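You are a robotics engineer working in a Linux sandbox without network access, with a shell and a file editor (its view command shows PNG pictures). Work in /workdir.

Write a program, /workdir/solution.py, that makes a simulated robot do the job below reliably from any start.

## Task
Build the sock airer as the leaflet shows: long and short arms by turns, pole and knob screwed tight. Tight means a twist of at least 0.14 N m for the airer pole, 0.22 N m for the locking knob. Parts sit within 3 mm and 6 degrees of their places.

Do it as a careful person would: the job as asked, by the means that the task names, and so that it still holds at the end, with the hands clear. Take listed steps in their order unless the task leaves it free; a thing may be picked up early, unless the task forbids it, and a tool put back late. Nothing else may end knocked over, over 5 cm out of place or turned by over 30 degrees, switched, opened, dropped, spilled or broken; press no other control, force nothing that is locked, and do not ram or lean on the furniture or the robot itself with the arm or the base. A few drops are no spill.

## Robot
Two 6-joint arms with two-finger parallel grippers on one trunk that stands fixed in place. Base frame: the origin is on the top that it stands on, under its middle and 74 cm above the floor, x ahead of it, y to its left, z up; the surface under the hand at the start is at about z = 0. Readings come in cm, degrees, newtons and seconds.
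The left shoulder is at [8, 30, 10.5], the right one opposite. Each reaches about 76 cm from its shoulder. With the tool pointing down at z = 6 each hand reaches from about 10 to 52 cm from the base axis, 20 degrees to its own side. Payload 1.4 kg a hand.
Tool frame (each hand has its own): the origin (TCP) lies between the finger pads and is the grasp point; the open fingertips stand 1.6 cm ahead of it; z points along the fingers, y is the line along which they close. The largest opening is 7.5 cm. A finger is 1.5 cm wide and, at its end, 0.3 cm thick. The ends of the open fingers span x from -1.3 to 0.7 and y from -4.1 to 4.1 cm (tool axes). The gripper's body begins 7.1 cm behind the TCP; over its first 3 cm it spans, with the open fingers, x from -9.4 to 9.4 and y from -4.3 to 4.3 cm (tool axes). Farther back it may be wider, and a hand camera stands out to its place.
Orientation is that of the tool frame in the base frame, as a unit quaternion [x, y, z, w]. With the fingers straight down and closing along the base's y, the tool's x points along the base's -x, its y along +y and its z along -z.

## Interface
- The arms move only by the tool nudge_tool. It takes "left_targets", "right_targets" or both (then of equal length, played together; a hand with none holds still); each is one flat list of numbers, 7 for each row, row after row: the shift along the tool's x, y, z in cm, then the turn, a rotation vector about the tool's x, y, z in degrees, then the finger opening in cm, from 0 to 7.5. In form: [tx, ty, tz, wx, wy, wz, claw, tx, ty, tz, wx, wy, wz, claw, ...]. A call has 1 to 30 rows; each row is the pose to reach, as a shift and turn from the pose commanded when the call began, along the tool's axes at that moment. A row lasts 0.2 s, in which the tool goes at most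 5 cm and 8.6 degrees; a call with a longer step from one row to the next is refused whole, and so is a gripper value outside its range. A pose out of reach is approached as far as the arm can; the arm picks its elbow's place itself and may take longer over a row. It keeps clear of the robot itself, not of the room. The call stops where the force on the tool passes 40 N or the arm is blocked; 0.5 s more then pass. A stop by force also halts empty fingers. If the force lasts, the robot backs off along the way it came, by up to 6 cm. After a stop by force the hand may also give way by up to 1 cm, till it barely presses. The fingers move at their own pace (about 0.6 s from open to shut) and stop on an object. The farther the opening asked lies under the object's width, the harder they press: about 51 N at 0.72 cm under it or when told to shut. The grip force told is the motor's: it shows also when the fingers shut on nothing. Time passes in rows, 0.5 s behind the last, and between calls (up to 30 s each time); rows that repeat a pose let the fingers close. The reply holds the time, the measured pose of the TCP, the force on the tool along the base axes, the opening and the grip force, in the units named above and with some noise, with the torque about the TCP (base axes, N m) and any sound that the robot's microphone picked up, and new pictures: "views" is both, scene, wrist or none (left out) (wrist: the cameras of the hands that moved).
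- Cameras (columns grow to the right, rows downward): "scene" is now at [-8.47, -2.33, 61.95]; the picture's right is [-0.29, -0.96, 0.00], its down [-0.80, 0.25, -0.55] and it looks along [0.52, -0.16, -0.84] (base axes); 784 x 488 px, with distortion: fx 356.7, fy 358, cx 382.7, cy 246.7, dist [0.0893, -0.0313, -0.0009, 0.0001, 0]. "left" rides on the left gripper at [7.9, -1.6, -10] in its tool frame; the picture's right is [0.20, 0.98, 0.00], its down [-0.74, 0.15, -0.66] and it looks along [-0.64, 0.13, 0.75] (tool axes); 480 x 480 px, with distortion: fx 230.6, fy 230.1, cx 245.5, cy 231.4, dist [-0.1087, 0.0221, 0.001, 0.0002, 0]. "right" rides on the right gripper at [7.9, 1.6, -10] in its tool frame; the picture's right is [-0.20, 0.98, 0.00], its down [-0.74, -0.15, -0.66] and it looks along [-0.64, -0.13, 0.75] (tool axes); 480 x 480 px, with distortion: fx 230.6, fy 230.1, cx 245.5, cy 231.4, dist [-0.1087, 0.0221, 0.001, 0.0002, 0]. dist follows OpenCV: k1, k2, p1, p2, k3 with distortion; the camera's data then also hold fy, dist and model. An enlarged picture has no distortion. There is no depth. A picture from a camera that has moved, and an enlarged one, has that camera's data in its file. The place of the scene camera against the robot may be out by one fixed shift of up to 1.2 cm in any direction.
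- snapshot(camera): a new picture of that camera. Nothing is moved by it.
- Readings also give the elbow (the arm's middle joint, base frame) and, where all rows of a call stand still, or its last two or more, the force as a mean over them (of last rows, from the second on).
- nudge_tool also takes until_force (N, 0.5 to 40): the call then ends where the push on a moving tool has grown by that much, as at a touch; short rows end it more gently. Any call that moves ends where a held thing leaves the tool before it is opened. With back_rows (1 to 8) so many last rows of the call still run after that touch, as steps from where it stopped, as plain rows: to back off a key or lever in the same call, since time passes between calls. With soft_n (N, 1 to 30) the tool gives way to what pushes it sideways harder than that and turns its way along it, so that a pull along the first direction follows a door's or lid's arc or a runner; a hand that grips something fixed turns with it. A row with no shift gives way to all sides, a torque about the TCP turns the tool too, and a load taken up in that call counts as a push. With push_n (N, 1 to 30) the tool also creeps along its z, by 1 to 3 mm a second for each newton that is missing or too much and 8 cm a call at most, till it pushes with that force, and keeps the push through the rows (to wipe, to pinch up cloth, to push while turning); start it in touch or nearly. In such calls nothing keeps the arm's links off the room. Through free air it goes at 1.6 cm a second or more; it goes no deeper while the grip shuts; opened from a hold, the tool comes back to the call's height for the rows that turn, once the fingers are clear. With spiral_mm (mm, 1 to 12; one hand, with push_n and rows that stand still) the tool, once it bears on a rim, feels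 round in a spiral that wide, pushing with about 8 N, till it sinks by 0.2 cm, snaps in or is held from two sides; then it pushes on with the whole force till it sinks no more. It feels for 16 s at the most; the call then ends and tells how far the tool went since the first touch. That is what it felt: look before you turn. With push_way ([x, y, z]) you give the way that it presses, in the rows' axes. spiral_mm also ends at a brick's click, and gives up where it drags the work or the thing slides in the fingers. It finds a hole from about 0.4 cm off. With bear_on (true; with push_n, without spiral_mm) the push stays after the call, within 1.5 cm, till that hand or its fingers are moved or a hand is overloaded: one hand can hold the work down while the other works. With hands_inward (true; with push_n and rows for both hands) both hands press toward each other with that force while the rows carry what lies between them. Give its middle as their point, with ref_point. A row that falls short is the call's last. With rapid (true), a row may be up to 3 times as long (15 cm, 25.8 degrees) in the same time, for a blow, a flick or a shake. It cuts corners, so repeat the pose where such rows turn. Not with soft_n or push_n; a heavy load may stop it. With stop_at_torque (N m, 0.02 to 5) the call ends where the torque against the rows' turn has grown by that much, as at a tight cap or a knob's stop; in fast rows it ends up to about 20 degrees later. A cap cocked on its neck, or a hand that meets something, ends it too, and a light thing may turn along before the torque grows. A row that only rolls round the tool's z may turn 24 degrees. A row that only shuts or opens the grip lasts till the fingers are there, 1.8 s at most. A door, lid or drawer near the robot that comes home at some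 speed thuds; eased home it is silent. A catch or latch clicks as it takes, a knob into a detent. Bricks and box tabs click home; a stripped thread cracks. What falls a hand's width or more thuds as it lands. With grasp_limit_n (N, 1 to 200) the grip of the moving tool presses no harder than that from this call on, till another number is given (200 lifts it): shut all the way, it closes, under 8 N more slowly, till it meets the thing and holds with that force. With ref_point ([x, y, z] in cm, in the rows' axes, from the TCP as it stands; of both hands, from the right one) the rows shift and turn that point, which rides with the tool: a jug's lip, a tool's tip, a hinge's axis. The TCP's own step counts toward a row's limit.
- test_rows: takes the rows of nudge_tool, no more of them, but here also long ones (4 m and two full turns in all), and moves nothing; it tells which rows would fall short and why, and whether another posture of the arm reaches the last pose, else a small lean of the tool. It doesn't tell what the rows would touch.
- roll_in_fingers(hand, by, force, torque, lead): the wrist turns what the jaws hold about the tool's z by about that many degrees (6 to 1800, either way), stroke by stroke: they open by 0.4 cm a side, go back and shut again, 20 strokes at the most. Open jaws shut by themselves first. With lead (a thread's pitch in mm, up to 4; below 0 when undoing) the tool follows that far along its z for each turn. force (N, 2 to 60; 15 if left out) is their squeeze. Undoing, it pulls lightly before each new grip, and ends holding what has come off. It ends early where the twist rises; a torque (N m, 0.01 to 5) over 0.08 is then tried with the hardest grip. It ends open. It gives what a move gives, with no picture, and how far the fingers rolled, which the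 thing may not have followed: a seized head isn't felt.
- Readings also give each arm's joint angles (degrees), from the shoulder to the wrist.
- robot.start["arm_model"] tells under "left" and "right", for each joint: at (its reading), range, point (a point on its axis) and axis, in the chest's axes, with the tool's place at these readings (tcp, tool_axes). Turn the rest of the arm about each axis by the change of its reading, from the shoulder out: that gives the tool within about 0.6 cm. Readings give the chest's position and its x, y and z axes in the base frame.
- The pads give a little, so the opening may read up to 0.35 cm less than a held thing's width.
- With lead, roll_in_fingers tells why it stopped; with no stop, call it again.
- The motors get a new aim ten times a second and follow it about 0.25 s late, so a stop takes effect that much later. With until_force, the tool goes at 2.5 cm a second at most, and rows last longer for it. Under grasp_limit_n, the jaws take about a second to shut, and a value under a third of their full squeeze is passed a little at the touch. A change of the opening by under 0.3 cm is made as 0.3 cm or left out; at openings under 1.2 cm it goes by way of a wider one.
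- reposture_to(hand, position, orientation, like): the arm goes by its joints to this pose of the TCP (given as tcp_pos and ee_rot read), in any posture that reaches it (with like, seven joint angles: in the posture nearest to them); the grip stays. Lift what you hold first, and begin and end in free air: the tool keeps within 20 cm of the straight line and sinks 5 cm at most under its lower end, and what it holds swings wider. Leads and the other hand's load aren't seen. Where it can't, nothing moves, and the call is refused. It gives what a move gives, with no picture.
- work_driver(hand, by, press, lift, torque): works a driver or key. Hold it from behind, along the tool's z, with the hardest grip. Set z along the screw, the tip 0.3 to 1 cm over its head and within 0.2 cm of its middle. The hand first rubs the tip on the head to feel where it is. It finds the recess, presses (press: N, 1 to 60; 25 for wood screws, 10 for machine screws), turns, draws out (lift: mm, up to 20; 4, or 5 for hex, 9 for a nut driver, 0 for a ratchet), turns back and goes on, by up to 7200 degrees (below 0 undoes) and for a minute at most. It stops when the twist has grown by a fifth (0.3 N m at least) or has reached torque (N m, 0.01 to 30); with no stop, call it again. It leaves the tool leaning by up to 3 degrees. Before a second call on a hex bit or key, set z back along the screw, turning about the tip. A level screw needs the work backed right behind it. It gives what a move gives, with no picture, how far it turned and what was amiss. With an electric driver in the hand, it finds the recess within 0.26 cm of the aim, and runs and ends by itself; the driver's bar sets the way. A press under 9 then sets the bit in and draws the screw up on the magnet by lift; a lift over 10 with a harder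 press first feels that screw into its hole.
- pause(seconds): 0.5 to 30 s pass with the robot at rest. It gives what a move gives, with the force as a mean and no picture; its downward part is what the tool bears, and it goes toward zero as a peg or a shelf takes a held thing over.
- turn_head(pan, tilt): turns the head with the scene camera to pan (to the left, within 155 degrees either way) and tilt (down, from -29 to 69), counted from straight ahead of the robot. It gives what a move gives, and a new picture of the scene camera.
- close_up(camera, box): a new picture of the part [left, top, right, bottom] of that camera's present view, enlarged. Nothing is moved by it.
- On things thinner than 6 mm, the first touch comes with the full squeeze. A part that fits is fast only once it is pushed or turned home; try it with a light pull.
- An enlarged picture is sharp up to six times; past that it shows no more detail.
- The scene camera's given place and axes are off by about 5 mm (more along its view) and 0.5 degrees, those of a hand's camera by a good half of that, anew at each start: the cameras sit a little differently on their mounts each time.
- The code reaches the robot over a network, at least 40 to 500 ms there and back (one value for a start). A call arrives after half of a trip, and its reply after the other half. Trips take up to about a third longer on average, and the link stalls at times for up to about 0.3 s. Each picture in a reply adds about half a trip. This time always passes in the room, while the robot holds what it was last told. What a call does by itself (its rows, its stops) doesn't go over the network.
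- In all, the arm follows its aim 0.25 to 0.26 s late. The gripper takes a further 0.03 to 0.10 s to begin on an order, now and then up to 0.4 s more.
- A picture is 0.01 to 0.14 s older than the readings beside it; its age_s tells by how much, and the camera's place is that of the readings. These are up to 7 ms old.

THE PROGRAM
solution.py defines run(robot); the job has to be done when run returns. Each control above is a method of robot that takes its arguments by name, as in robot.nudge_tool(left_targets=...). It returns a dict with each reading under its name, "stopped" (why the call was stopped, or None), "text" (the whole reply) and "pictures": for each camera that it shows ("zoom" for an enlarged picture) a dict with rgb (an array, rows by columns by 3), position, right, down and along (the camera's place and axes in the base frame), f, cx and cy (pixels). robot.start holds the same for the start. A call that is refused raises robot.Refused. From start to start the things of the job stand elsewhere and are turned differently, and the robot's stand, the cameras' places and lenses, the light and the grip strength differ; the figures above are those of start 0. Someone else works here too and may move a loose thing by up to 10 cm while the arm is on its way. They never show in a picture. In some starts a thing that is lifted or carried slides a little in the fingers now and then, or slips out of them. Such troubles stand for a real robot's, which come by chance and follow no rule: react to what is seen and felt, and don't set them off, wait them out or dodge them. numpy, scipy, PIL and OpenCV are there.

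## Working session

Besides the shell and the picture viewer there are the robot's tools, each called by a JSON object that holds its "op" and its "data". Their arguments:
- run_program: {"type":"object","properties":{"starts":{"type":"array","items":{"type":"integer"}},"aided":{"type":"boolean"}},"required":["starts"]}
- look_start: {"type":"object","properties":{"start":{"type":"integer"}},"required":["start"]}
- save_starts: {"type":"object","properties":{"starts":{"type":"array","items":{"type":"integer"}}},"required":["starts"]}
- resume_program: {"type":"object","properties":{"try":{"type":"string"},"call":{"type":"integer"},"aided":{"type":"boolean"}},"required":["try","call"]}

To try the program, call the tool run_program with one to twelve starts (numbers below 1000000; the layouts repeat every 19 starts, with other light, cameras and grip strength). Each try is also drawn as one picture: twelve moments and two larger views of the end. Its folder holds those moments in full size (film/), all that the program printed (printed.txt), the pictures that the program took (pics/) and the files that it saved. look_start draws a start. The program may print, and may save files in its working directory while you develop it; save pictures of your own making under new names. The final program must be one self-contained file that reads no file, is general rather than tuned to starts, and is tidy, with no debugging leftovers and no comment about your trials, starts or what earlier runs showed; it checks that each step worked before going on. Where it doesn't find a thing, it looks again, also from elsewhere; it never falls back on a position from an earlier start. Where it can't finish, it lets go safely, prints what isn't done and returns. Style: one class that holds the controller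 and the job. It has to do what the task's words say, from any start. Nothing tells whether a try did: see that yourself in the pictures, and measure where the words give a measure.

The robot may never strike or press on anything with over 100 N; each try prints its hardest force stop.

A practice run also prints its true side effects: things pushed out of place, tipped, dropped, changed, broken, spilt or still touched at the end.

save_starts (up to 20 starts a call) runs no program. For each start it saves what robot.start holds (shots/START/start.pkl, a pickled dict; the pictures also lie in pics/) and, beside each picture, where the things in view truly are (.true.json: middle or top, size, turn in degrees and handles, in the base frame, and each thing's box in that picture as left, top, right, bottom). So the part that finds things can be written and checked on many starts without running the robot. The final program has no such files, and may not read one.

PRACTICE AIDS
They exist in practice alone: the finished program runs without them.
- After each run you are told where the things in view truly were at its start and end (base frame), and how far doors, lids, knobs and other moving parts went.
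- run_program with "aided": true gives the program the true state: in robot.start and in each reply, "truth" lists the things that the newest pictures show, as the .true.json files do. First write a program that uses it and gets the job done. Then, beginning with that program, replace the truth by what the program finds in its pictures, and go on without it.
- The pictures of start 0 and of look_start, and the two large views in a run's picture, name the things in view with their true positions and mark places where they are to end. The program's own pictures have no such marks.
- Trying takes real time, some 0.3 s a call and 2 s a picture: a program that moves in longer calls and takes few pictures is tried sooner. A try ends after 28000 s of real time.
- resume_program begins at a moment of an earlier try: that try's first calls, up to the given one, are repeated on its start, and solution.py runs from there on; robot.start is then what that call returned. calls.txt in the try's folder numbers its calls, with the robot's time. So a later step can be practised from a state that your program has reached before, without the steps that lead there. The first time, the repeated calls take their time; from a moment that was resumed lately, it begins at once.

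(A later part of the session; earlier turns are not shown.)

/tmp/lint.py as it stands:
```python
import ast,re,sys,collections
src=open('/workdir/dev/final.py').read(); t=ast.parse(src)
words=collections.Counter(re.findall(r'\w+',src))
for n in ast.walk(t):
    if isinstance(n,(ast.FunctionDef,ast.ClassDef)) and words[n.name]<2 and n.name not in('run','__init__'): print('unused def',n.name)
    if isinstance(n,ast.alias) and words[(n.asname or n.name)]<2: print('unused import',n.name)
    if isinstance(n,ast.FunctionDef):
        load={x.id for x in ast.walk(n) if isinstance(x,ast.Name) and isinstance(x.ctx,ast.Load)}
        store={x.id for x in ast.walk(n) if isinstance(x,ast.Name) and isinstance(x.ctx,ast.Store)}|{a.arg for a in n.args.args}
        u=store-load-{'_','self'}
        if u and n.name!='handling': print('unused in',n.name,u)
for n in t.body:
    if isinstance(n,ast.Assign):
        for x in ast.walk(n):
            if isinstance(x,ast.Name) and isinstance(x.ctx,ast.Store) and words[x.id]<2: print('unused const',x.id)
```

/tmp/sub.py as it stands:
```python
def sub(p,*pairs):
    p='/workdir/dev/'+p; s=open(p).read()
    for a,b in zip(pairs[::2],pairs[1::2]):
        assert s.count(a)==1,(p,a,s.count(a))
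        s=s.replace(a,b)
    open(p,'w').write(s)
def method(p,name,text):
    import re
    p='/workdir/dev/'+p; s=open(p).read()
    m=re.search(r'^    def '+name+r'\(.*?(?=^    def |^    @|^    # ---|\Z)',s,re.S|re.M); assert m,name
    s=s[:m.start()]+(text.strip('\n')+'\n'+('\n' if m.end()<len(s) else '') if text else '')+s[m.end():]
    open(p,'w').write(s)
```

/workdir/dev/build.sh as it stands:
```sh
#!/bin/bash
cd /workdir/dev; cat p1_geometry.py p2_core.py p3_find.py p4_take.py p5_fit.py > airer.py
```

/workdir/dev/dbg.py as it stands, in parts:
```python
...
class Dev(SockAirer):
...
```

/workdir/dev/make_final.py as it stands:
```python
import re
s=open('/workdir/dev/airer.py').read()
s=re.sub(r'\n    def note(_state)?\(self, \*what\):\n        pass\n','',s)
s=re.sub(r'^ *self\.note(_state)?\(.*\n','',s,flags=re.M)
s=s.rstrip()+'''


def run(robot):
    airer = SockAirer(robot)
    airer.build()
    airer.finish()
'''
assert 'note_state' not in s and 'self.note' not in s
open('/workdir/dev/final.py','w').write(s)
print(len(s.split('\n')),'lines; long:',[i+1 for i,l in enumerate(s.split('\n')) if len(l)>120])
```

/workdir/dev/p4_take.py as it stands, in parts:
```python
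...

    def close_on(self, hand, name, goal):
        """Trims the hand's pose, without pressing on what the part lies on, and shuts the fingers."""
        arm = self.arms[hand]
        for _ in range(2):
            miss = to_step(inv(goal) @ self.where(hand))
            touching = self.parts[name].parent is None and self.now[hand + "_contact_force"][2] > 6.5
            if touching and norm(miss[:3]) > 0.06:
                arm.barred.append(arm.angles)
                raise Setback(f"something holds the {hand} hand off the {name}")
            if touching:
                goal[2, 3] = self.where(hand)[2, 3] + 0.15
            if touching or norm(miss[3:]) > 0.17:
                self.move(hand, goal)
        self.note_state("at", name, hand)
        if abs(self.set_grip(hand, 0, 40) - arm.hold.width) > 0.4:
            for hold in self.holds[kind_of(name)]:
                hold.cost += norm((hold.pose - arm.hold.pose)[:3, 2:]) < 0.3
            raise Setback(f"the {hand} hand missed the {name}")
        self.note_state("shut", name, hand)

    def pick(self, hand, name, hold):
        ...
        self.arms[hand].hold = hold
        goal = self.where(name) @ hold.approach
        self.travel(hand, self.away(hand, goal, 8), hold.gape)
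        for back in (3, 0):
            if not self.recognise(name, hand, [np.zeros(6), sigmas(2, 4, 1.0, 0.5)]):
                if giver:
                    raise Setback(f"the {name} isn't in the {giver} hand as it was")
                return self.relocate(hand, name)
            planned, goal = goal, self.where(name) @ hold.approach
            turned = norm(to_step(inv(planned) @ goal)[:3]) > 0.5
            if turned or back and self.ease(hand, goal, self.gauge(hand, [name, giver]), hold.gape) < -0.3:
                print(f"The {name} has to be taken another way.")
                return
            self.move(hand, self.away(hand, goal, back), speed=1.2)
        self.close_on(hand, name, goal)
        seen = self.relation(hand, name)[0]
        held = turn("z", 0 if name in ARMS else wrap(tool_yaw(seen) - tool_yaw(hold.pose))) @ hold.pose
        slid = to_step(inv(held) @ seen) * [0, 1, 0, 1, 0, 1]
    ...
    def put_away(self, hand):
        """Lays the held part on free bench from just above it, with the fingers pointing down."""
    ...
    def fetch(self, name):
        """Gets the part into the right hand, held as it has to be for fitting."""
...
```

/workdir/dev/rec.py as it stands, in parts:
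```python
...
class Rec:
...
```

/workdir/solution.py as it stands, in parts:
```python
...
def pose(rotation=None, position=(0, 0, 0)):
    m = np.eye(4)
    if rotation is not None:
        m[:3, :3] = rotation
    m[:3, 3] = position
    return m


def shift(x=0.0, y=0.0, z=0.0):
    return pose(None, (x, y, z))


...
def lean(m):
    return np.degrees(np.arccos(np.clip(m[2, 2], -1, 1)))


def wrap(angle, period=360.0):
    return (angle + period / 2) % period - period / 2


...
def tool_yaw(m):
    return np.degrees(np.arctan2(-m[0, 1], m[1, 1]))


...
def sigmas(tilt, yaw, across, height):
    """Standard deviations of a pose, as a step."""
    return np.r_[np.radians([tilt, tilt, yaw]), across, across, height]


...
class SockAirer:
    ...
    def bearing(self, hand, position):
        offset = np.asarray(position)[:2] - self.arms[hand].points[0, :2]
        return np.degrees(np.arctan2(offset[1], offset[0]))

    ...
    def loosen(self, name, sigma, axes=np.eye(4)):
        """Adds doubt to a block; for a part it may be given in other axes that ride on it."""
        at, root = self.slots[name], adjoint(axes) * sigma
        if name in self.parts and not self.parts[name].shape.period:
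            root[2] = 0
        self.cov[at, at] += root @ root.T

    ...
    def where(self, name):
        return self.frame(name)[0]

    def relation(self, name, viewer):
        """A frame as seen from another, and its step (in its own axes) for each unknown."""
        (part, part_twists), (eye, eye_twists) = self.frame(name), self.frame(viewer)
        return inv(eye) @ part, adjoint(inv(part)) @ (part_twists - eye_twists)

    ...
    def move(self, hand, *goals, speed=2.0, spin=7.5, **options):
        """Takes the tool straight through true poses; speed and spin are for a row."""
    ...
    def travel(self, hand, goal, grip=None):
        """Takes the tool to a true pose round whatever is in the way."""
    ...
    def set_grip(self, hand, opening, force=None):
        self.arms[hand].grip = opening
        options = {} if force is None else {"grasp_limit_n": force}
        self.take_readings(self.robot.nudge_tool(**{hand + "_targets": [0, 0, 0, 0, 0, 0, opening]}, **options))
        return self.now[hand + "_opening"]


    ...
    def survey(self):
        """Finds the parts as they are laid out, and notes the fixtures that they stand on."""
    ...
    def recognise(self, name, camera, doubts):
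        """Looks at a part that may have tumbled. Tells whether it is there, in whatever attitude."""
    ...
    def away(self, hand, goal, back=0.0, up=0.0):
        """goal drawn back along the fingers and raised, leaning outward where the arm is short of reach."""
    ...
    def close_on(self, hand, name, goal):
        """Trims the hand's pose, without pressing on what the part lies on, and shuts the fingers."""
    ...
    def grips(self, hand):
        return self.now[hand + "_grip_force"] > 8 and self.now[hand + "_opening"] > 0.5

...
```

```bash
cd /workdir; cat > dev/sol_depth.py <<'E'
import sys; sys.path.insert(0,'/workdir/dev')
from dbg import *
def run(robot):
    s=Dev(Rec(robot)); s.quiet=True; s.survey(); name='cover'; hand='left'; out=[]
    base=None
    for dz in (-0.2,-0.4,0,0.15,0.3,0.45):
        try:
            place=s.where(name); b=s.bearing(hand,place[:3,3])
            hold=copy(min((h for h in s.holds[name] if h.proper and abs(180-lean(h.pose)-35)<1),key=lambda h:abs(wrap(tool_yaw(place@h.pose)-b))))
            hold.pose=hold.approach=shift(z=dz)@hold.pose
            s.arms[hand].hold=hold; goal=place@hold.pose
            s.travel(hand,s.away(hand,goal,8),hold.gape)
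            for back in (3,0):
                assert s.recognise(name,hand,[np.zeros(6),sigmas(2,4,1.0,0.5)])
                goal=s.where(name)@hold.approach; s.move(hand,s.away(hand,goal,back),speed=1.2)
            f=s.now['left_contact_force'][2]
            s.close_on(hand,name,goal); z=(s.relation(hand,name)[0]@inv(hold.pose))[2,3]+dz; o=s.now['left_opening']; f2=s.now['left_contact_force'][2]
            here=s.where(hand); s.move(hand,s.away(hand,here,up=1.5),speed=1.0); ok=s.grips(hand); o2=s.now['left_opening']
            out.append(f'{dz}: z{z:+.2f} F{f},{f2} o{o},{o2} {"ok" if ok else "LOST"}')
            s.move(hand,shift(z=0.1)@here,speed=0.6); s.set_grip(hand,hold.gape); s.move(hand,s.away(hand,here,8))
            s.loosen(name,sigmas(0.1,0.1,0.4,0.01))
        except (Setback,AssertionError) as e:
            out.append(f'{dz}: {str(e)[:40] or "unseen"}'); break
    print(' | '.join(out))
E
cp dev/sol_depth.py solution.py
```

```text
(no output)
```

{"op": "run_program", "data": {"starts": [223,221,242,249,261,268,280,287,299,306], "aided": true}}

```text
start 223: the program ran to its end; ended at 79 s after 45 calls; force stops 0; side effects: none; picture: runs/053_start223/film.png
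truly, at the start (base frame, cm): airer hub middle [42.4, 6.5, 1.6], turned -67.0 degrees; long airer arm middle [29.4, 17.6, 3.0], turned 0.0 degrees; long airer arm middle [29.4, 13.2, 3.0], turned 0.0 degrees; long airer arm middle [29.4, 8.8, 3.0], turned 0.0 degrees; long airer arm middle [29.4, 4.4, 3.0], turned 0.0 degrees; short airer arm middle [27.6, -40.4, 3.0], turned 0.0 degrees; short airer arm middle [27.6, -44.8, 3.0], turned 0.0 degrees; short airer arm middle [27.6, -49.2, 3.0], turned 0.0 degrees; short airer arm middle [27.6, -53.6, 3.0], turned 0.0 degrees; hub cover middle [35.0, 27.2, 0.7], turned -168.0 degrees; airer pole middle [47.5, -55.5, 10.4], turned -90.0 degrees; locking knob middle [39.0, -34.8, 1.6], turned -172.0 degrees; airer foot middle [33.0, -18.0, 2.3], turned -90.0 degrees
truly, at the end (base frame, cm): airer hub middle [42.4, 6.5, 1.6], turned -67.0 degrees; long airer arm middle [29.4, 17.6, 3.0], turned 0.0 degrees; long airer arm middle [29.4, 13.2, 3.0], turned 0.0 degrees; long airer arm middle [29.4, 8.8, 3.0], turned 0.0 degrees; long airer arm middle [29.4, 4.4, 3.0], turned 0.0 degrees; short airer arm middle [27.6, -40.4, 3.0], turned 0.0 degrees; short airer arm middle [27.6, -44.8, 3.0], turned 0.0 degrees; short airer arm middle [27.6, -49.2, 3.0], turned 0.0 degrees; short airer arm middle [27.6, -53.6, 3.0], turned 0.0 degrees; hub cover middle [36.8, 25.7, 0.7], turned -168.0 degrees; airer pole middle [47.5, -55.5, 10.4], turned -90.0 degrees; locking knob middle [39.0, -34.8, 1.6], turned -172.0 degrees; airer foot middle [33.0, -18.0, 2.3], turned -90.0 degrees
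-0.2: z-0.16 F2.7,0.9 o2.88,2.88 ok | -0.4: z-0.44 F1.2,0.2 o2.88,2.88 ok | 0: the left hand missed the cover

start 221: the program ran to its end; ended at 33 s after 25 calls; force stops 0; side effects: none; picture: runs/053_start221/film.png
truly, at the start (base frame, cm): airer hub middle [45.9, 9.9, 1.6], turned 0.0 degrees; long airer arm middle [24.4, 12.6, 3.0], turned 0.0 degrees; long airer arm middle [24.4, 8.2, 3.0], turned 0.0 degrees; long airer arm middle [24.4, 3.8, 3.0], turned 0.0 degrees; long airer arm middle [24.4, -0.6, 3.0], turned 0.0 degrees; short airer arm middle [22.6, -45.4, 3.0], turned 0.0 degrees; short airer arm middle [22.6, -49.8, 3.0], turned 0.0 degrees; short airer arm middle [22.6, -54.2, 3.0], turned 0.0 degrees; short airer arm middle [22.6, -58.6, 3.0], turned 0.0 degrees; hub cover middle [32.1, 18.4, 0.7], turned 169.0 degrees; airer pole middle [42.5, -60.5, 10.4], turned -90.0 degrees; locking knob middle [33.6, -39.7, 1.6], turned -121.0 degrees; leaflet middle [53.6, -20.2, 13.3], turned -98.0 degrees; airer foot middle [28.0, -23.0, 2.3], turned -90.0 degrees
truly, at the end (base frame, cm): airer hub middle [45.9, 9.9, 1.6], turned 0.0 degrees; long airer arm middle [24.4, 12.6, 3.0], turned 0.0 degrees; long airer arm middle [24.4, 8.2, 3.0], turned 0.0 degrees; long airer arm middle [24.4, 3.8, 3.0], turned 0.0 degrees; long airer arm middle [24.4, -0.6, 3.0], turned 0.0 degrees; short airer arm middle [22.6, -45.4, 3.0], turned 0.0 degrees; short airer arm middle [22.6, -49.8, 3.0], turned 0.0 degrees; short airer arm middle [22.6, -54.2, 3.0], turned 0.0 degrees; short airer arm middle [22.6, -58.6, 3.0], turned 0.0 degrees; hub cover middle [31.3, 11.9, 0.7], turned 170.0 degrees; airer pole middle [42.5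, -60.5, 10.4], turned -90.0 degrees; locking knob middle [33.6, -39.7, 1.6], turned -121.0 degrees; airer foot middle [28.0, -23.0, 2.3], turned -90.0 degrees
-0.2: unseen

start 242: the program ran to its end; ended at 116 s after 84 calls; force stops 0; side effects: none; picture: runs/053_start242/film.png
truly, at the start (base frame, cm): airer hub middle [42.4, 6.5, 1.6], turned -67.0 degrees; long airer arm middle [29.4, 17.6, 3.0], turned 0.0 degrees; long airer arm middle [29.4, 13.2, 3.0], turned 0.0 degrees; long airer arm middle [29.4, 8.8, 3.0], turned 0.0 degrees; long airer arm middle [29.4, 4.4, 3.0], turned 0.0 degrees; short airer arm middle [27.6, -40.4, 3.0], turned 0.0 degrees; short airer arm middle [27.6, -44.8, 3.0], turned 0.0 degrees; short airer arm middle [27.6, -49.2, 3.0], turned 0.0 degrees; short airer arm middle [27.6, -53.6, 3.0], turned 0.0 degrees; hub cover middle [35.0, 27.2, 0.7], turned -168.0 degrees; airer pole middle [47.5, -55.5, 10.4], turned -90.0 degrees; locking knob middle [39.0, -34.8, 1.6], turned -172.0 degrees; airer foot middle [33.0, -18.0, 2.3], turned -90.0 degrees
truly, at the end (base frame, cm): airer hub middle [42.4, 6.5, 1.6], turned -67.0 degrees; long airer arm middle [29.4, 17.6, 3.0], turned 0.0 degrees; long airer arm middle [29.4, 13.2, 3.0], turned 0.0 degrees; long airer arm middle [29.4, 8.8, 3.0], turned 0.0 degrees; long airer arm middle [29.4, 4.4, 3.0], turned 0.0 degrees; short airer arm middle [27.6, -40.4, 3.0], turned 0.0 degrees; short airer arm middle [27.6, -44.8, 3.0], turned 0.0 degrees; short airer arm middle [27.6, -49.2, 3.0], turned 0.0 degrees; short airer arm middle [27.6, -53.6, 3.0], turned 0.0 degrees; hub cover middle [35.1, 27.0, 0.7], turned -169.0 degrees; airer pole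 middle [47.5, -55.5, 10.4], turned -90.0 degrees; locking knob middle [39.0, -34.8, 1.6], turned -172.0 degrees
-0.2: z+0.17 F7.6,-0.7 o2.88,2.88 ok | -0.4: z+0.15 F7.6,1.7 o2.88,2.88 ok | 0: z+0.12 F1.6,3.0 o2.88,2.88 ok | 0.15: z+0.20 F1.9,1.0 o2.88,2.88 ok | 0.3: z+0.19 F1.7,-0.8 o2.88,2.88 ok | 0.45: z+0.37 F2.6,-0.1 o2.88,2.88 ok

start 249: the program ran to its end; ended at 86 s after 68 calls; force stops 0; side effects: none; picture: runs/053_start249/film.png
truly, at the start (base frame, cm): airer hub middle [44.3, 13.8, 1.6], turned -62.0 degrees; long airer arm middle [29.4, 17.6, 3.0], turned 0.0 degrees; long airer arm middle [29.4, 13.2, 3.0], turned 0.0 degrees; long airer arm middle [29.4, 8.8, 3.0], turned 0.0 degrees; long airer arm middle [29.4, 4.4, 3.0], turned 0.0 degrees; short airer arm middle [27.6, -40.4, 3.0], turned 0.0 degrees; short airer arm middle [27.6, -44.8, 3.0], turned 0.0 degrees; short airer arm middle [27.6, -49.2, 3.0], turned 0.0 degrees; short airer arm middle [27.6, -53.6, 3.0], turned 0.0 degrees; hub cover middle [39.7, 27.4, 0.7], turned -124.0 degrees; airer pole middle [47.5, -55.5, 10.4], turned -90.0 degrees; locking knob middle [50.9, -43.9, 2.6], turned 172.0 degrees; airer foot middle [33.0, -18.0, 2.3], turned -90.0 degrees
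truly, at the end (base frame, cm): airer hub middle [44.3, 13.8, 1.6], turned -62.0 degrees; long airer arm middle [29.4, 17.6, 3.0], turned 0.0 degrees; long airer arm middle [29.4, 13.2, 3.0], turned 0.0 degrees; long airer arm middle [29.4, 8.8, 3.0], turned 0.0 degrees; long airer arm middle [29.4, 4.4, 3.0], turned 0.0 degrees; short airer arm middle [27.6, -40.4, 3.0], turned 0.0 degrees; short airer arm middle [27.6, -44.8, 3.0], turned 0.0 degrees; short airer arm middle [27.6, -49.2, 3.0], turned 0.0 degrees; short airer arm middle [27.6, -53.6, 3.0], turned 0.0 degrees; hub cover middle [41.7, 27.9, 0.7], turned -112.0 degrees; airer pole middle [47.5, -55.5, 10.4], turned -90.0 degrees; locking knob middle [50.9, -43.9, 2.6], turned 172.0 degrees
-0.2: z-0.15 F1.4,-0.6 o2.89,2.89 ok | -0.4: z-0.27 F2.2,1.4 o2.89,2.89 ok | 0: z+0.09 F1.7,0.9 o2.89,2.89 ok | 0.15: z+0.08 F2.3,-0.4 o2.89,2.89 ok | 0.3: the left hand missed the cover

start 261: the program ran to its end; ended at 111 s after 87 calls; force stops 0; side effects: none; picture: runs/053_start261/film.png
truly, at the start (base frame, cm): airer hub middle [42.4, 6.5, 1.6], turned -67.0 degrees; long airer arm middle [29.4, 17.6, 3.0], turned 0.0 degrees; long airer arm middle [29.4, 13.2, 3.0], turned 0.0 degrees; long airer arm middle [29.4, 8.8, 3.0], turned 0.0 degrees; long airer arm middle [29.4, 4.4, 3.0], turned 0.0 degrees; short airer arm middle [27.6, -40.4, 3.0], turned 0.0 degrees; short airer arm middle [27.6, -44.8, 3.0], turned 0.0 degrees; short airer arm middle [27.6, -49.2, 3.0], turned 0.0 degrees; short airer arm middle [27.6, -53.6, 3.0], turned 0.0 degrees; hub cover middle [35.0, 27.2, 0.7], turned -168.0 degrees; airer pole middle [47.5, -55.5, 10.4], turned -90.0 degrees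; locking knob middle [39.0, -34.8, 1.6], turned -172.0 degrees; airer foot middle [33.0, -18.0, 2.3], turned -90.0 degrees
truly, at the end (base frame, cm): airer hub middle [42.4, 6.5, 1.6], turned -67.0 degrees; long airer arm middle [29.4, 17.6, 3.0], turned 0.0 degrees; long airer arm middle [29.4, 13.2, 3.0], turned 0.0 degrees; long airer arm middle [29.4, 8.8, 3.0], turned 0.0 degrees; long airer arm middle [29.4, 4.4, 3.0], turned 0.0 degrees; short airer arm middle [27.6, -40.4, 3.0], turned 0.0 degrees; short airer arm middle [27.6, -44.8, 3.0], turned 0.0 degrees; short airer arm middle [27.6, -49.2, 3.0], turned 0.0 degrees; short airer arm middle [27.6, -53.6, 3.0], turned 0.0 degrees; hub cover middle [36.8, 26.5, 0.7], turned 180.0 degrees; airer pole middle [47.5, -55.5, 10.4], turned -90.0 degrees; locking knob middle [39.0, -34.8, 1.6], turned -172.0 degrees
-0.2: z+0.16 F4.3,3.4 o2.74,2.74 ok | -0.4: z+0.11 F5.6,4.9 o2.74,2.74 ok | 0: z+0.15 F2.0,3.8 o2.77,2.77 ok | 0.15: z+0.20 F2.0,2.0 o2.77,2.77 ok | 0.3: z+0.36 F2.1,-0.3 o2.74,2.74 ok | 0.45: z+0.44 F1.8,0.6 o2.74,2.74 ok

start 268: the program ran to its end; ended at 112 s after 77 calls; force stops 0; side effects: none; picture: runs/053_start268/film.png
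truly, at the start (base frame, cm): airer hub middle [44.3, 13.8, 1.6], turned -62.0 degrees; long airer arm middle [29.4, 17.6, 3.0], turned 0.0 degrees; long airer arm middle [29.4, 13.2, 3.0], turned 0.0 degrees; long airer arm middle [29.4, 8.8, 3.0], turned 0.0 degrees; long airer arm middle [29.4, 4.4, 3.0], turned 0.0 degrees; short airer arm middle [27.6, -40.4, 3.0], turned 0.0 degrees; short airer arm middle [27.6, -44.8, 3.0], turned 0.0 degrees; short airer arm middle [27.6, -49.2, 3.0], turned 0.0 degrees; short airer arm middle [27.6, -53.6, 3.0], turned 0.0 degrees; hub cover middle [39.7, 27.4, 0.7], turned -124.0 degrees; airer pole middle [47.5, -55.5, 10.4], turned -90.0 degrees; locking knob middle [50.9, -43.9, 2.6], turned 172.0 degrees; airer foot middle [33.0, -18.0, 2.3], turned -90.0 degrees
truly, at the end (base frame, cm): airer hub middle [44.3, 13.8, 1.6], turned -62.0 degrees; long airer arm middle [29.4, 17.6, 3.0], turned 0.0 degrees; long airer arm middle [29.4, 13.2, 3.0], turned 0.0 degrees; long airer arm middle [29.4, 8.8, 3.0], turned 0.0 degrees; long airer arm middle [29.4, 4.4, 3.0], turned 0.0 degrees; short airer arm middle [27.6, -40.4, 3.0], turned 0.0 degrees; short airer arm middle [27.6, -44.8, 3.0], turned 0.0 degrees; short airer arm middle [27.6, -49.2, 3.0], turned 0.0 degrees; short airer arm middle [27.6, -53.6, 3.0], turned 0.0 degrees; hub cover middle [39.7, 26.5, 0.7], turned -106.0 degrees; airer pole middle [47.5, -55.5, 10.4], turned -90.0 degrees; locking knob middle [50.9, -43.9, 2.6], turned 172.0 degrees; airer foot middle [33.0, -18.0, 2.3], turned -90.0 degrees
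-0.2: z-0.21 F1.1,0.8 o2.9,2.9 ok | -0.4: z-0.29 F1.5,0.3 o2.9,2.9 ok | 0: z+0.02 F2.0,2.0 o2.88,2.88 ok | 0.15: z+0.16 F1.0,-0.1 o2.88,2.88 ok | 0.3: z+0.30 F-0.8,0.1 o2.88,2.88 ok | 0.45: the left hand missed the cover

start 280: the program ran to its end; ended at 36 s after 25 calls; force stops 0; side effects: none; picture: runs/053_start280/film.png
truly, at the start (base frame, cm): airer hub middle [42.4, 6.5, 1.6], turned -67.0 degrees; long airer arm middle [29.4, 17.6, 3.0], turned 0.0 degrees; long airer arm middle [29.4, 13.2, 3.0], turned 0.0 degrees; long airer arm middle [29.4, 8.8, 3.0], turned 0.0 degrees; long airer arm middle [29.4, 4.4, 3.0], turned 0.0 degrees; short airer arm middle [27.6, -40.4, 3.0], turned 0.0 degrees; short airer arm middle [27.6, -44.8, 3.0], turned 0.0 degrees; short airer arm middle [27.6, -49.2, 3.0], turned 0.0 degrees; short airer arm middle [27.6, -53.6, 3.0], turned 0.0 degrees; hub cover middle [35.0, 27.2, 0.7], turned -168.0 degrees; airer pole middle [47.5, -55.5, 10.4], turned -90.0 degrees; locking knob middle [39.0, -34.8, 1.6], turned -172.0 degrees; airer foot middle [33.0, -18.0, 2.3], turned -90.0 degrees
truly, at the end (base frame, cm): airer hub middle [42.4, 6.5, 1.6], turned -67.0 degrees; long airer arm middle [29.4, 17.6, 3.0], turned 0.0 degrees; long airer arm middle [29.4, 13.2, 3.0], turned 0.0 degrees; long airer arm middle [29.4, 8.8, 3.0], turned 0.0 degrees; long airer arm middle [29.4, 4.4, 3.0], turned 0.0 degrees; short airer arm middle [27.6, -40.4, 3.0], turned 0.0 degrees; short airer arm middle [27.6, -44.8, 3.0], turned 0.0 degrees; short airer arm middle [27.6, -49.2, 3.0], turned 0.0 degrees; short airer arm middle [27.6, -53.6, 3.0], turned 0.0 degrees; hub cover middle [28.0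, 30.3, 0.7], turned -168.0 degrees; airer pole middle [47.5, -55.5, 10.4], turned -90.0 degrees; locking knob middle [39.0, -34.8, 1.6], turned -172.0 degrees
-0.2: unseen

start 287: the program ran to its end; ended at 105 s after 85 calls; force stops 0; side effects: none; picture: runs/053_start287/film.png
truly, at the start (base frame, cm): airer hub middle [44.3, 13.8, 1.6], turned -62.0 degrees; long airer arm middle [29.4, 17.6, 3.0], turned 0.0 degrees; long airer arm middle [29.4, 13.2, 3.0], turned 0.0 degrees; long airer arm middle [29.4, 8.8, 3.0], turned 0.0 degrees; long airer arm middle [29.4, 4.4, 3.0], turned 0.0 degrees; short airer arm middle [27.6, -40.4, 3.0], turned 0.0 degrees; short airer arm middle [27.6, -44.8, 3.0], turned 0.0 degrees; short airer arm middle [27.6, -49.2, 3.0], turned 0.0 degrees; short airer arm middle [27.6, -53.6, 3.0], turned 0.0 degrees; hub cover middle [39.7, 27.4, 0.7], turned -124.0 degrees; airer pole middle [47.5, -55.5, 10.4], turned -90.0 degrees; locking knob middle [50.9, -43.9, 2.6], turned 172.0 degrees; airer foot middle [33.0, -18.0, 2.3], turned -90.0 degrees
truly, at the end (base frame, cm): airer hub middle [44.3, 13.8, 1.6], turned -62.0 degrees; long airer arm middle [29.4, 17.6, 3.0], turned 0.0 degrees; long airer arm middle [29.4, 13.2, 3.0], turned 0.0 degrees; long airer arm middle [29.4, 8.8, 3.0], turned 0.0 degrees; long airer arm middle [29.4, 4.4, 3.0], turned 0.0 degrees; short airer arm middle [27.6, -40.4, 3.0], turned 0.0 degrees; short airer arm middle [27.6, -44.8, 3.0], turned 0.0 degrees; short airer arm middle [27.6, -49.2, 3.0], turned 0.0 degrees; short airer arm middle [27.6, -53.6, 3.0], turned 0.0 degrees; hub cover middle [40.7, 26.7, 0.7], turned -124.0 degrees; airer pole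 middle [47.5, -55.5, 10.4], turned -90.0 degrees; locking knob middle [50.9, -43.9, 2.6], turned 172.0 degrees
-0.2: z-0.06 F1.9,4.9 o2.89,2.89 ok | -0.4: z+0.04 F7.3,0.2 o2.89,2.89 ok | 0: z+0.04 F1.1,2.0 o2.89,2.89 ok | 0.15: z+0.18 F0.8,0.2 o2.89,2.89 ok | 0.3: z+0.29 F1.4,0.7 o2.89,2.89 ok | 0.45: z+0.48 F0.3,1.2 o2.89,2.89 ok

start 299: the program ran to its end; ended at 122 s after 78 calls; force stops 0; side effects: none; picture: runs/053_start299/film.png
truly, at the start (base frame, cm): airer hub middle [42.4, 6.5, 1.6], turned -67.0 degrees; long airer arm middle [29.4, 17.6, 3.0], turned 0.0 degrees; long airer arm middle [29.4, 13.2, 3.0], turned 0.0 degrees; long airer arm middle [29.4, 8.8, 3.0], turned 0.0 degrees; long airer arm middle [29.4, 4.4, 3.0], turned 0.0 degrees; short airer arm middle [27.6, -40.4, 3.0], turned 0.0 degrees; short airer arm middle [27.6, -44.8, 3.0], turned 0.0 degrees; short airer arm middle [27.6, -49.2, 3.0], turned 0.0 degrees; short airer arm middle [27.6, -53.6, 3.0], turned 0.0 degrees; hub cover middle [35.0, 27.2, 0.7], turned -168.0 degrees; airer pole middle [47.5, -55.5, 10.4], turned -90.0 degrees; locking knob middle [39.0, -34.8, 1.6], turned -172.0 degrees; airer foot middle [33.0, -18.0, 2.3], turned -90.0 degrees
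truly, at the end (base frame, cm): airer hub middle [42.4, 6.5, 1.6], turned -67.0 degrees; long airer arm middle [29.4, 17.6, 3.0], turned 0.0 degrees; long airer arm middle [29.4, 13.2, 3.0], turned 0.0 degrees; long airer arm middle [29.4, 8.8, 3.0], turned 0.0 degrees; long airer arm middle [29.4, 4.4, 3.0], turned 0.0 degrees; short airer arm middle [27.6, -40.4, 3.0], turned 0.0 degrees; short airer arm middle [27.6, -44.8, 3.0], turned 0.0 degrees; short airer arm middle [27.6, -49.2, 3.0], turned 0.0 degrees; short airer arm middle [27.6, -53.6, 3.0], turned 0.0 degrees; hub cover middle [37.1, 28.7, 0.7], turned 178.0 degrees; airer pole middle [47.5, -55.5, 10.4], turned -90.0 degrees; locking knob middle [39.0, -34.8, 1.6], turned -172.0 degrees
-0.2: z-0.21 F1.9,0.6 o2.87,2.87 ok | -0.4: z-0.29 F2.2,4.9 o2.87,2.87 ok | 0: z-0.08 F1.8,0.5 o2.87,2.87 ok | 0.15: z+0.04 F0.5,0.6 o2.74,2.74 ok | 0.3: z+0.33 F3.1,-0.4 o2.74,2.74 ok | 0.45: the left hand missed the cover

start 306: the program ran to its end; ended at 102 s after 85 calls; force stops 0; side effects: none; picture: runs/053_start306/film.png
truly, at the start (base frame, cm): airer hub middle [44.3, 13.8, 1.6], turned -62.0 degrees; long airer arm middle [29.4, 17.6, 3.0], turned 0.0 degrees; long airer arm middle [29.4, 13.2, 3.0], turned 0.0 degrees; long airer arm middle [29.4, 8.8, 3.0], turned 0.0 degrees; long airer arm middle [29.4, 4.4, 3.0], turned 0.0 degrees; short airer arm middle [27.6, -40.4, 3.0], turned 0.0 degrees; short airer arm middle [27.6, -44.8, 3.0], turned 0.0 degrees; short airer arm middle [27.6, -49.2, 3.0], turned 0.0 degrees; short airer arm middle [27.6, -53.6, 3.0], turned 0.0 degrees; hub cover middle [39.7, 27.4, 0.7], turned -124.0 degrees; airer pole middle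 [47.5, -55.5, 10.4], turned -90.0 degrees; locking knob middle [50.9, -43.9, 2.6], turned 172.0 degrees; airer foot middle [33.0, -18.0, 2.3], turned -90.0 degrees
truly, at the end (base frame, cm): airer hub middle [44.3, 13.8, 1.6], turned -62.0 degrees; long airer arm middle [29.4, 17.6, 3.0], turned 0.0 degrees; long airer arm middle [29.4, 13.2, 3.0], turned 0.0 degrees; long airer arm middle [29.4, 8.8, 3.0], turned 0.0 degrees; long airer arm middle [29.4, 4.4, 3.0], turned 0.0 degrees; short airer arm middle [27.6, -40.4, 3.0], turned 0.0 degrees; short airer arm middle [27.6, -44.8, 3.0], turned 0.0 degrees; short airer arm middle [27.6, -49.2, 3.0], turned 0.0 degrees; short airer arm middle [27.6, -53.6, 3.0], turned 0.0 degrees; hub cover middle [41.5, 25.1, 0.7], turned -128.0 degrees; airer pole middle [47.5, -55.5, 10.4], turned -90.0 degrees; locking knob middle [50.9, -43.9, 2.6], turned 172.0 degrees; airer foot middle [33.0, -18.0, 2.3], turned -90.0 degrees
-0.2: z+0.20 F4.6,2.4 o2.89,2.89 ok | -0.4: z+0.21 F8.7,2.3 o2.89,2.89 ok | 0: z+0.18 F4.7,5.9 o2.89,2.89 ok | 0.15: z+0.18 F1.1,2.8 o2.89,2.89 ok | 0.3: z+0.22 F1.2,0.7 o2.89,2.89 ok | 0.45: z+0.51 F1.2,0.0 o2.89,2.89 ok
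```

```bash
cd /workdir; cp dev/fallback_052.py solution.py
```

```text
(no output)
```

```bash
cd /workdir/dev; grep -h "at cover right dev" ../runs/04[28]*/dev.txt | grep -o "sd [0-9.]*" | sort | uniq -c | tr '\n' ' '; python - <<'E'
import sys; sys.path.insert(0,'/tmp')
from sub import *
sub('p4_take.py',
'''    def close_on(self, hand, name, goal):''',
'''    def aim(self, hand, name, hold):
        """The hand's pose for a hold. The cover's boss is low, so it is taken deeper where the height is in doubt."""
        heights = self.relation(name, hand)[1][5]
        deeper = np.clip(2 * np.sqrt(heights @ self.cov @ heights) - 0.1, 0, 0.3)
        return self.where(name) @ shift(z=-deeper * (name == "cover" and hold.pose[2, 2] < 0)) @ hold.approach

    def close_on(self, hand, name, goal):''',
'''            planned, goal = goal, self.where(name) @ hold.approach
''','''            planned, goal = goal, self.aim(hand, name, hold)
''')
E
grep -n "def aim\|\.aim\b" p*.py; ./build.sh; python make_final.py; python /tmp/lint.py
cat > sol_depth2.py <<'E'
import sys; sys.path.insert(0,'/workdir/dev')
from dbg import *
class D(Dev):
    def aim(s,hand,name,hold):
        g=super().aim(hand,name,hold); s.deep=(g-s.where(name)@hold.approach)[2,3]; return g
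    def note_state(s,tag,name,rel):
        super().note_state(tag,name,rel)
        if tag=='shut': print(f'{name} {rel} deeper {s.deep:.2f} Fz {s.now[rel+"_contact_force"][2]} o {s.now[rel+"_opening"]}',end=' | ')
def run(robot):
    s=D(Rec(robot)); s.quiet=True; s.survey()
    try: s.fetch('cover'); s.put_away('right')
    except Setback as e: print('SETBACK',e)
E
cp sol_depth2.py ../solution.py
```

```text
     12 sd 0.06       8 sd 0.07       2 sd 0.08       2 sd 0.09 p4_take.py:87:    def aim(self, hand, name, hold):
p4_take.py:126:            planned, goal = goal, self.aim(hand, name, hold)
2012 lines; long: []
```

{"op": "run_program", "data": {"starts": [223,242,249,280,306,222], "aided": true}}

```text
start 223: the program ran to its end; ended at 111 s after 57 calls; force stops 0; side effects: none; picture: runs/054_start223/film.png
truly, at the start (base frame, cm): airer hub middle [42.4, 6.5, 1.6], turned -67.0 degrees; long airer arm middle [29.4, 17.6, 3.0], turned 0.0 degrees; long airer arm middle [29.4, 13.2, 3.0], turned 0.0 degrees; long airer arm middle [29.4, 8.8, 3.0], turned 0.0 degrees; long airer arm middle [29.4, 4.4, 3.0], turned 0.0 degrees; short airer arm middle [27.6, -40.4, 3.0], turned 0.0 degrees; short airer arm middle [27.6, -44.8, 3.0], turned 0.0 degrees; short airer arm middle [27.6, -49.2, 3.0], turned 0.0 degrees; short airer arm middle [27.6, -53.6, 3.0], turned 0.0 degrees; hub cover middle [35.0, 27.2, 0.7], turned -168.0 degrees; airer pole middle [47.5, -55.5, 10.4], turned -90.0 degrees; locking knob middle [39.0, -34.8, 1.6], turned -172.0 degrees; airer foot middle [33.0, -18.0, 2.3], turned -90.0 degrees
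truly, at the end (base frame, cm): airer hub middle [42.4, 6.5, 1.6], turned -67.0 degrees; long airer arm middle [29.4, 17.6, 3.0], turned 0.0 degrees; long airer arm middle [29.4, 13.2, 3.0], turned 0.0 degrees; long airer arm middle [29.4, 8.8, 3.0], turned 0.0 degrees; long airer arm middle [29.4, 4.4, 3.0], turned 0.0 degrees; hub cover middle [15.4, 6.7, 0.7], turned 101.0 degrees; airer pole middle [47.5, -55.5, 10.4], turned -90.0 degrees; airer foot middle [33.0, -18.0, 2.3], turned -90.0 degrees
cover left deeper -0.24 Fz 0.2 o 2.88 | cover right deeper -0.24 Fz 6.4 o 2.81 |

start 242: the program ran to its end; ended at 95 s after 58 calls; force stops 0; side effects: none; picture: runs/054_start242/film.png
truly, at the start (base frame, cm): airer hub middle [42.4, 6.5, 1.6], turned -67.0 degrees; long airer arm middle [29.4, 17.6, 3.0], turned 0.0 degrees; long airer arm middle [29.4, 13.2, 3.0], turned 0.0 degrees; long airer arm middle [29.4, 8.8, 3.0], turned 0.0 degrees; long airer arm middle [29.4, 4.4, 3.0], turned 0.0 degrees; short airer arm middle [27.6, -40.4, 3.0], turned 0.0 degrees; short airer arm middle [27.6, -44.8, 3.0], turned 0.0 degrees; short airer arm middle [27.6, -49.2, 3.0], turned 0.0 degrees; short airer arm middle [27.6, -53.6, 3.0], turned 0.0 degrees; hub cover middle [35.0, 27.2, 0.7], turned -168.0 degrees; airer pole middle [47.5, -55.5, 10.4], turned -90.0 degrees; locking knob middle [39.0, -34.8, 1.6], turned -172.0 degrees; airer foot middle [33.0, -18.0, 2.3], turned -90.0 degrees
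truly, at the end (base frame, cm): airer hub middle [42.4, 6.5, 1.6], turned -67.0 degrees; long airer arm middle [29.4, 17.6, 3.0], turned 0.0 degrees; long airer arm middle [29.4, 13.2, 3.0], turned 0.0 degrees; long airer arm middle [29.4, 8.8, 3.0], turned 0.0 degrees; long airer arm middle [29.4, 4.4, 3.0], turned 0.0 degrees; hub cover middle [15.4, 8.9, 0.7], turned 110.0 degrees; airer pole middle [47.5, -55.5, 10.4], turned -90.0 degrees; airer foot middle [33.0, -18.0, 2.3], turned -90.0 degrees
cover left deeper -0.24 Fz 0.5 o 2.88 | cover right deeper -0.24 Fz 4.2 o 2.76 |

start 249: the program ran to its end; ended at 81 s after 52 calls; force stops 0; side effects: none; picture: runs/054_start249/film.png
truly, at the start (base frame, cm): airer hub middle [44.3, 13.8, 1.6], turned -62.0 degrees; long airer arm middle [29.4, 17.6, 3.0], turned 0.0 degrees; long airer arm middle [29.4, 13.2, 3.0], turned 0.0 degrees; long airer arm middle [29.4, 8.8, 3.0], turned 0.0 degrees; long airer arm middle [29.4, 4.4, 3.0], turned 0.0 degrees; short airer arm middle [27.6, -40.4, 3.0], turned 0.0 degrees; short airer arm middle [27.6, -44.8, 3.0], turned 0.0 degrees; short airer arm middle [27.6, -49.2, 3.0], turned 0.0 degrees; short airer arm middle [27.6, -53.6, 3.0], turned 0.0 degrees; hub cover middle [39.7, 27.4, 0.7], turned -124.0 degrees; airer pole middle [47.5, -55.5, 10.4], turned -90.0 degrees; locking knob middle [50.9, -43.9, 2.6], turned 172.0 degrees; airer foot middle [33.0, -18.0, 2.3], turned -90.0 degrees
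truly, at the end (base frame, cm): airer hub middle [44.3, 13.8, 1.6], turned -62.0 degrees; long airer arm middle [29.4, 17.6, 3.0], turned 0.0 degrees; long airer arm middle [29.4, 13.2, 3.0], turned 0.0 degrees; long airer arm middle [29.4, 8.8, 3.0], turned 0.0 degrees; long airer arm middle [29.4, 4.4, 3.0], turned 0.0 degrees; short airer arm middle [27.6, -44.8, 3.0], turned 0.0 degrees; short airer arm middle [27.6, -49.2, 3.0], turned 0.0 degrees; short airer arm middle [27.6, -53.6, 3.0], turned 0.0 degrees; hub cover middle [38.7, -2.9, 0.7], turned -142.0 degrees; airer pole middle [47.5, -55.5, 10.4], turned -90.0 degrees; airer foot middle [33.0, -18.0, 2.3], turned -90.0 degrees; leaflet middle [62.3, -13.0, 13.3], turned -89.0 degrees
cover left deeper -0.24 Fz -0.7 o 2.89 | cover right deeper -0.24 Fz 4.5 o 2.77 |

start 280: the program ran to its end; ended at 91 s after 56 calls; force stops 0; side effects: none; picture: runs/054_start280/film.png
truly, at the start (base frame, cm): airer hub middle [42.4, 6.5, 1.6], turned -67.0 degrees; long airer arm middle [29.4, 17.6, 3.0], turned 0.0 degrees; long airer arm middle [29.4, 13.2, 3.0], turned 0.0 degrees; long airer arm middle [29.4, 8.8, 3.0], turned 0.0 degrees; long airer arm middle [29.4, 4.4, 3.0], turned 0.0 degrees; short airer arm middle [27.6, -40.4, 3.0], turned 0.0 degrees; short airer arm middle [27.6, -44.8, 3.0], turned 0.0 degrees; short airer arm middle [27.6, -49.2, 3.0], turned 0.0 degrees; short airer arm middle [27.6, -53.6, 3.0], turned 0.0 degrees; hub cover middle [35.0, 27.2, 0.7], turned -168.0 degrees; airer pole middle [47.5, -55.5, 10.4], turned -90.0 degrees; locking knob middle [39.0, -34.8, 1.6], turned -172.0 degrees; airer foot middle [33.0, -18.0, 2.3], turned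 -90.0 degrees
truly, at the end (base frame, cm): airer hub middle [42.4, 6.5, 1.6], turned -67.0 degrees; long airer arm middle [29.4, 17.6, 3.0], turned 0.0 degrees; long airer arm middle [29.4, 13.2, 3.0], turned 0.0 degrees; long airer arm middle [29.4, 8.8, 3.0], turned 0.0 degrees; long airer arm middle [29.4, 4.4, 3.0], turned 0.0 degrees; short airer arm middle [27.6, -40.4, 3.0], turned 0.0 degrees; hub cover middle [15.2, 6.0, 0.7], turned 88.0 degrees; airer pole middle [47.5, -55.5, 10.4], turned -90.0 degrees; airer foot middle [33.0, -18.0, 2.3], turned -90.0 degrees
cover left deeper -0.24 Fz 6.4 o 2.75 | cover right deeper -0.24 Fz 2.2 o 2.9 |

start 306: the program ran to its end; ended at 80 s after 56 calls; force stops 0; side effects: none; picture: runs/054_start306/film.png
truly, at the start (base frame, cm): airer hub middle [44.3, 13.8, 1.6], turned -62.0 degrees; long airer arm middle [29.4, 17.6, 3.0], turned 0.0 degrees; long airer arm middle [29.4, 13.2, 3.0], turned 0.0 degrees; long airer arm middle [29.4, 8.8, 3.0], turned 0.0 degrees; long airer arm middle [29.4, 4.4, 3.0], turned 0.0 degrees; short airer arm middle [27.6, -40.4, 3.0], turned 0.0 degrees; short airer arm middle [27.6, -44.8, 3.0], turned 0.0 degrees; short airer arm middle [27.6, -49.2, 3.0], turned 0.0 degrees; short airer arm middle [27.6, -53.6, 3.0], turned 0.0 degrees; hub cover middle [39.7, 27.4, 0.7], turned -124.0 degrees; airer pole middle [47.5, -55.5, 10.4], turned -90.0 degrees; locking knob middle [50.9, -43.9, 2.6], turned 172.0 degrees; airer foot middle [33.0, -18.0, 2.3], turned -90.0 degrees
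truly, at the end (base frame, cm): airer hub middle [44.3, 13.8, 1.6], turned -62.0 degrees; long airer arm middle [29.4, 17.6, 3.0], turned 0.0 degrees; long airer arm middle [29.4, 13.2, 3.0], turned 0.0 degrees; long airer arm middle [29.4, 8.8, 3.0], turned 0.0 degrees; long airer arm middle [29.4, 4.4, 3.0], turned 0.0 degrees; hub cover middle [15.7, 6.3, 0.7], turned 145.0 degrees; airer pole middle [47.5, -55.5, 10.4], turned -90.0 degrees; airer foot middle [33.0, -18.0, 2.3], turned -90.0 degrees
cover left deeper -0.24 Fz 2.3 o 2.89 | cover right deeper -0.24 Fz 3.8 o 2.74 |

start 222: the program ran to its end; ended at 79 s after 33 calls; force stops 0; side effects: none; picture: runs/054_start222/film.png
truly, at the start (base frame, cm): airer hub middle [23.0, 27.2, 1.6], turned 173.0 degrees; long airer arm middle [29.4, 17.6, 3.0], turned 0.0 degrees; long airer arm middle [29.4, 13.2, 3.0], turned 0.0 degrees; long airer arm middle [29.4, 8.8, 3.0], turned 0.0 degrees; long airer arm middle [29.4, 4.4, 3.0], turned 0.0 degrees; short airer arm middle [27.6, -40.4, 3.0], turned 0.0 degrees; short airer arm middle [27.6, -44.8, 3.0], turned 0.0 degrees; short airer arm middle [27.6, -49.2, 3.0], turned 0.0 degrees; short airer arm middle [27.6, -53.6, 3.0], turned 0.0 degrees; hub cover middle [41.8, -3.2, 0.7], turned -14.0 degrees; airer pole middle [47.5, -55.5, 10.4], turned -90.0 degrees; locking knob middle [34.0, -43.5, 1.5], turned 55.0 degrees; airer foot middle [33.0, -18.0, 2.3], turned -90.0 degrees
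truly, at the end (base frame, cm): airer hub middle [23.0, 27.2, 1.6], turned 173.0 degrees; long airer arm middle [29.4, 17.6, 3.0], turned 0.0 degrees; long airer arm middle [29.4, 13.2, 3.0], turned 0.0 degrees; long airer arm middle [29.4, 8.8, 3.0], turned 0.0 degrees; long airer arm middle [29.4, 4.4, 3.0], turned 0.0 degrees; short airer arm middle [27.6, -49.2, 3.0], turned 0.0 degrees; short airer arm middle [27.6, -53.6, 3.0], turned 0.0 degrees; hub cover middle [37.5, -3.7, 0.7], turned -5.0 degrees; airer pole middle [47.5, -55.5, 10.4], turned -90.0 degrees; airer foot middle [33.0, -18.0, 2.3], turned -90.0 degrees; leaflet middle [64.3, -10.7, 13.3], turned -89.0 degrees
cover right deeper -0.24 Fz 0.1 o 2.87 |
```

```bash
cd /workdir; cp dev/fallback_052.py solution.py
```

```text
(no output)
```

```bash
cd /workdir/dev; cp final.py fallback_055.py; cp final.py ../solution.py; diff fallback_052.py final.py; python -c "import ast;ast.parse(open('../solution.py').read())"; ls ../runs | grep -E "start(38[3-9]|39[0-4])$" | wc -l
```

```text
1415a1416,1421
>     def aim(self, hand, name, hold):
>         """The hand's pose for a hold. The cover's boss is low, so it is taken deeper where the height is in doubt."""
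>         heights = self.relation(name, hand)[1][5]
>         deeper = np.clip(2 * np.sqrt(heights @ self.cov @ heights) - 0.1, 0, 0.3)
>         return self.where(name) @ shift(z=-deeper * (name == "cover" and hold.pose[2, 2] < 0)) @ hold.approach
> 
1447c1453
<             planned, goal = goal, self.where(name) @ hold.approach
---
>             planned, goal = goal, self.aim(hand, name, hold)
0
```

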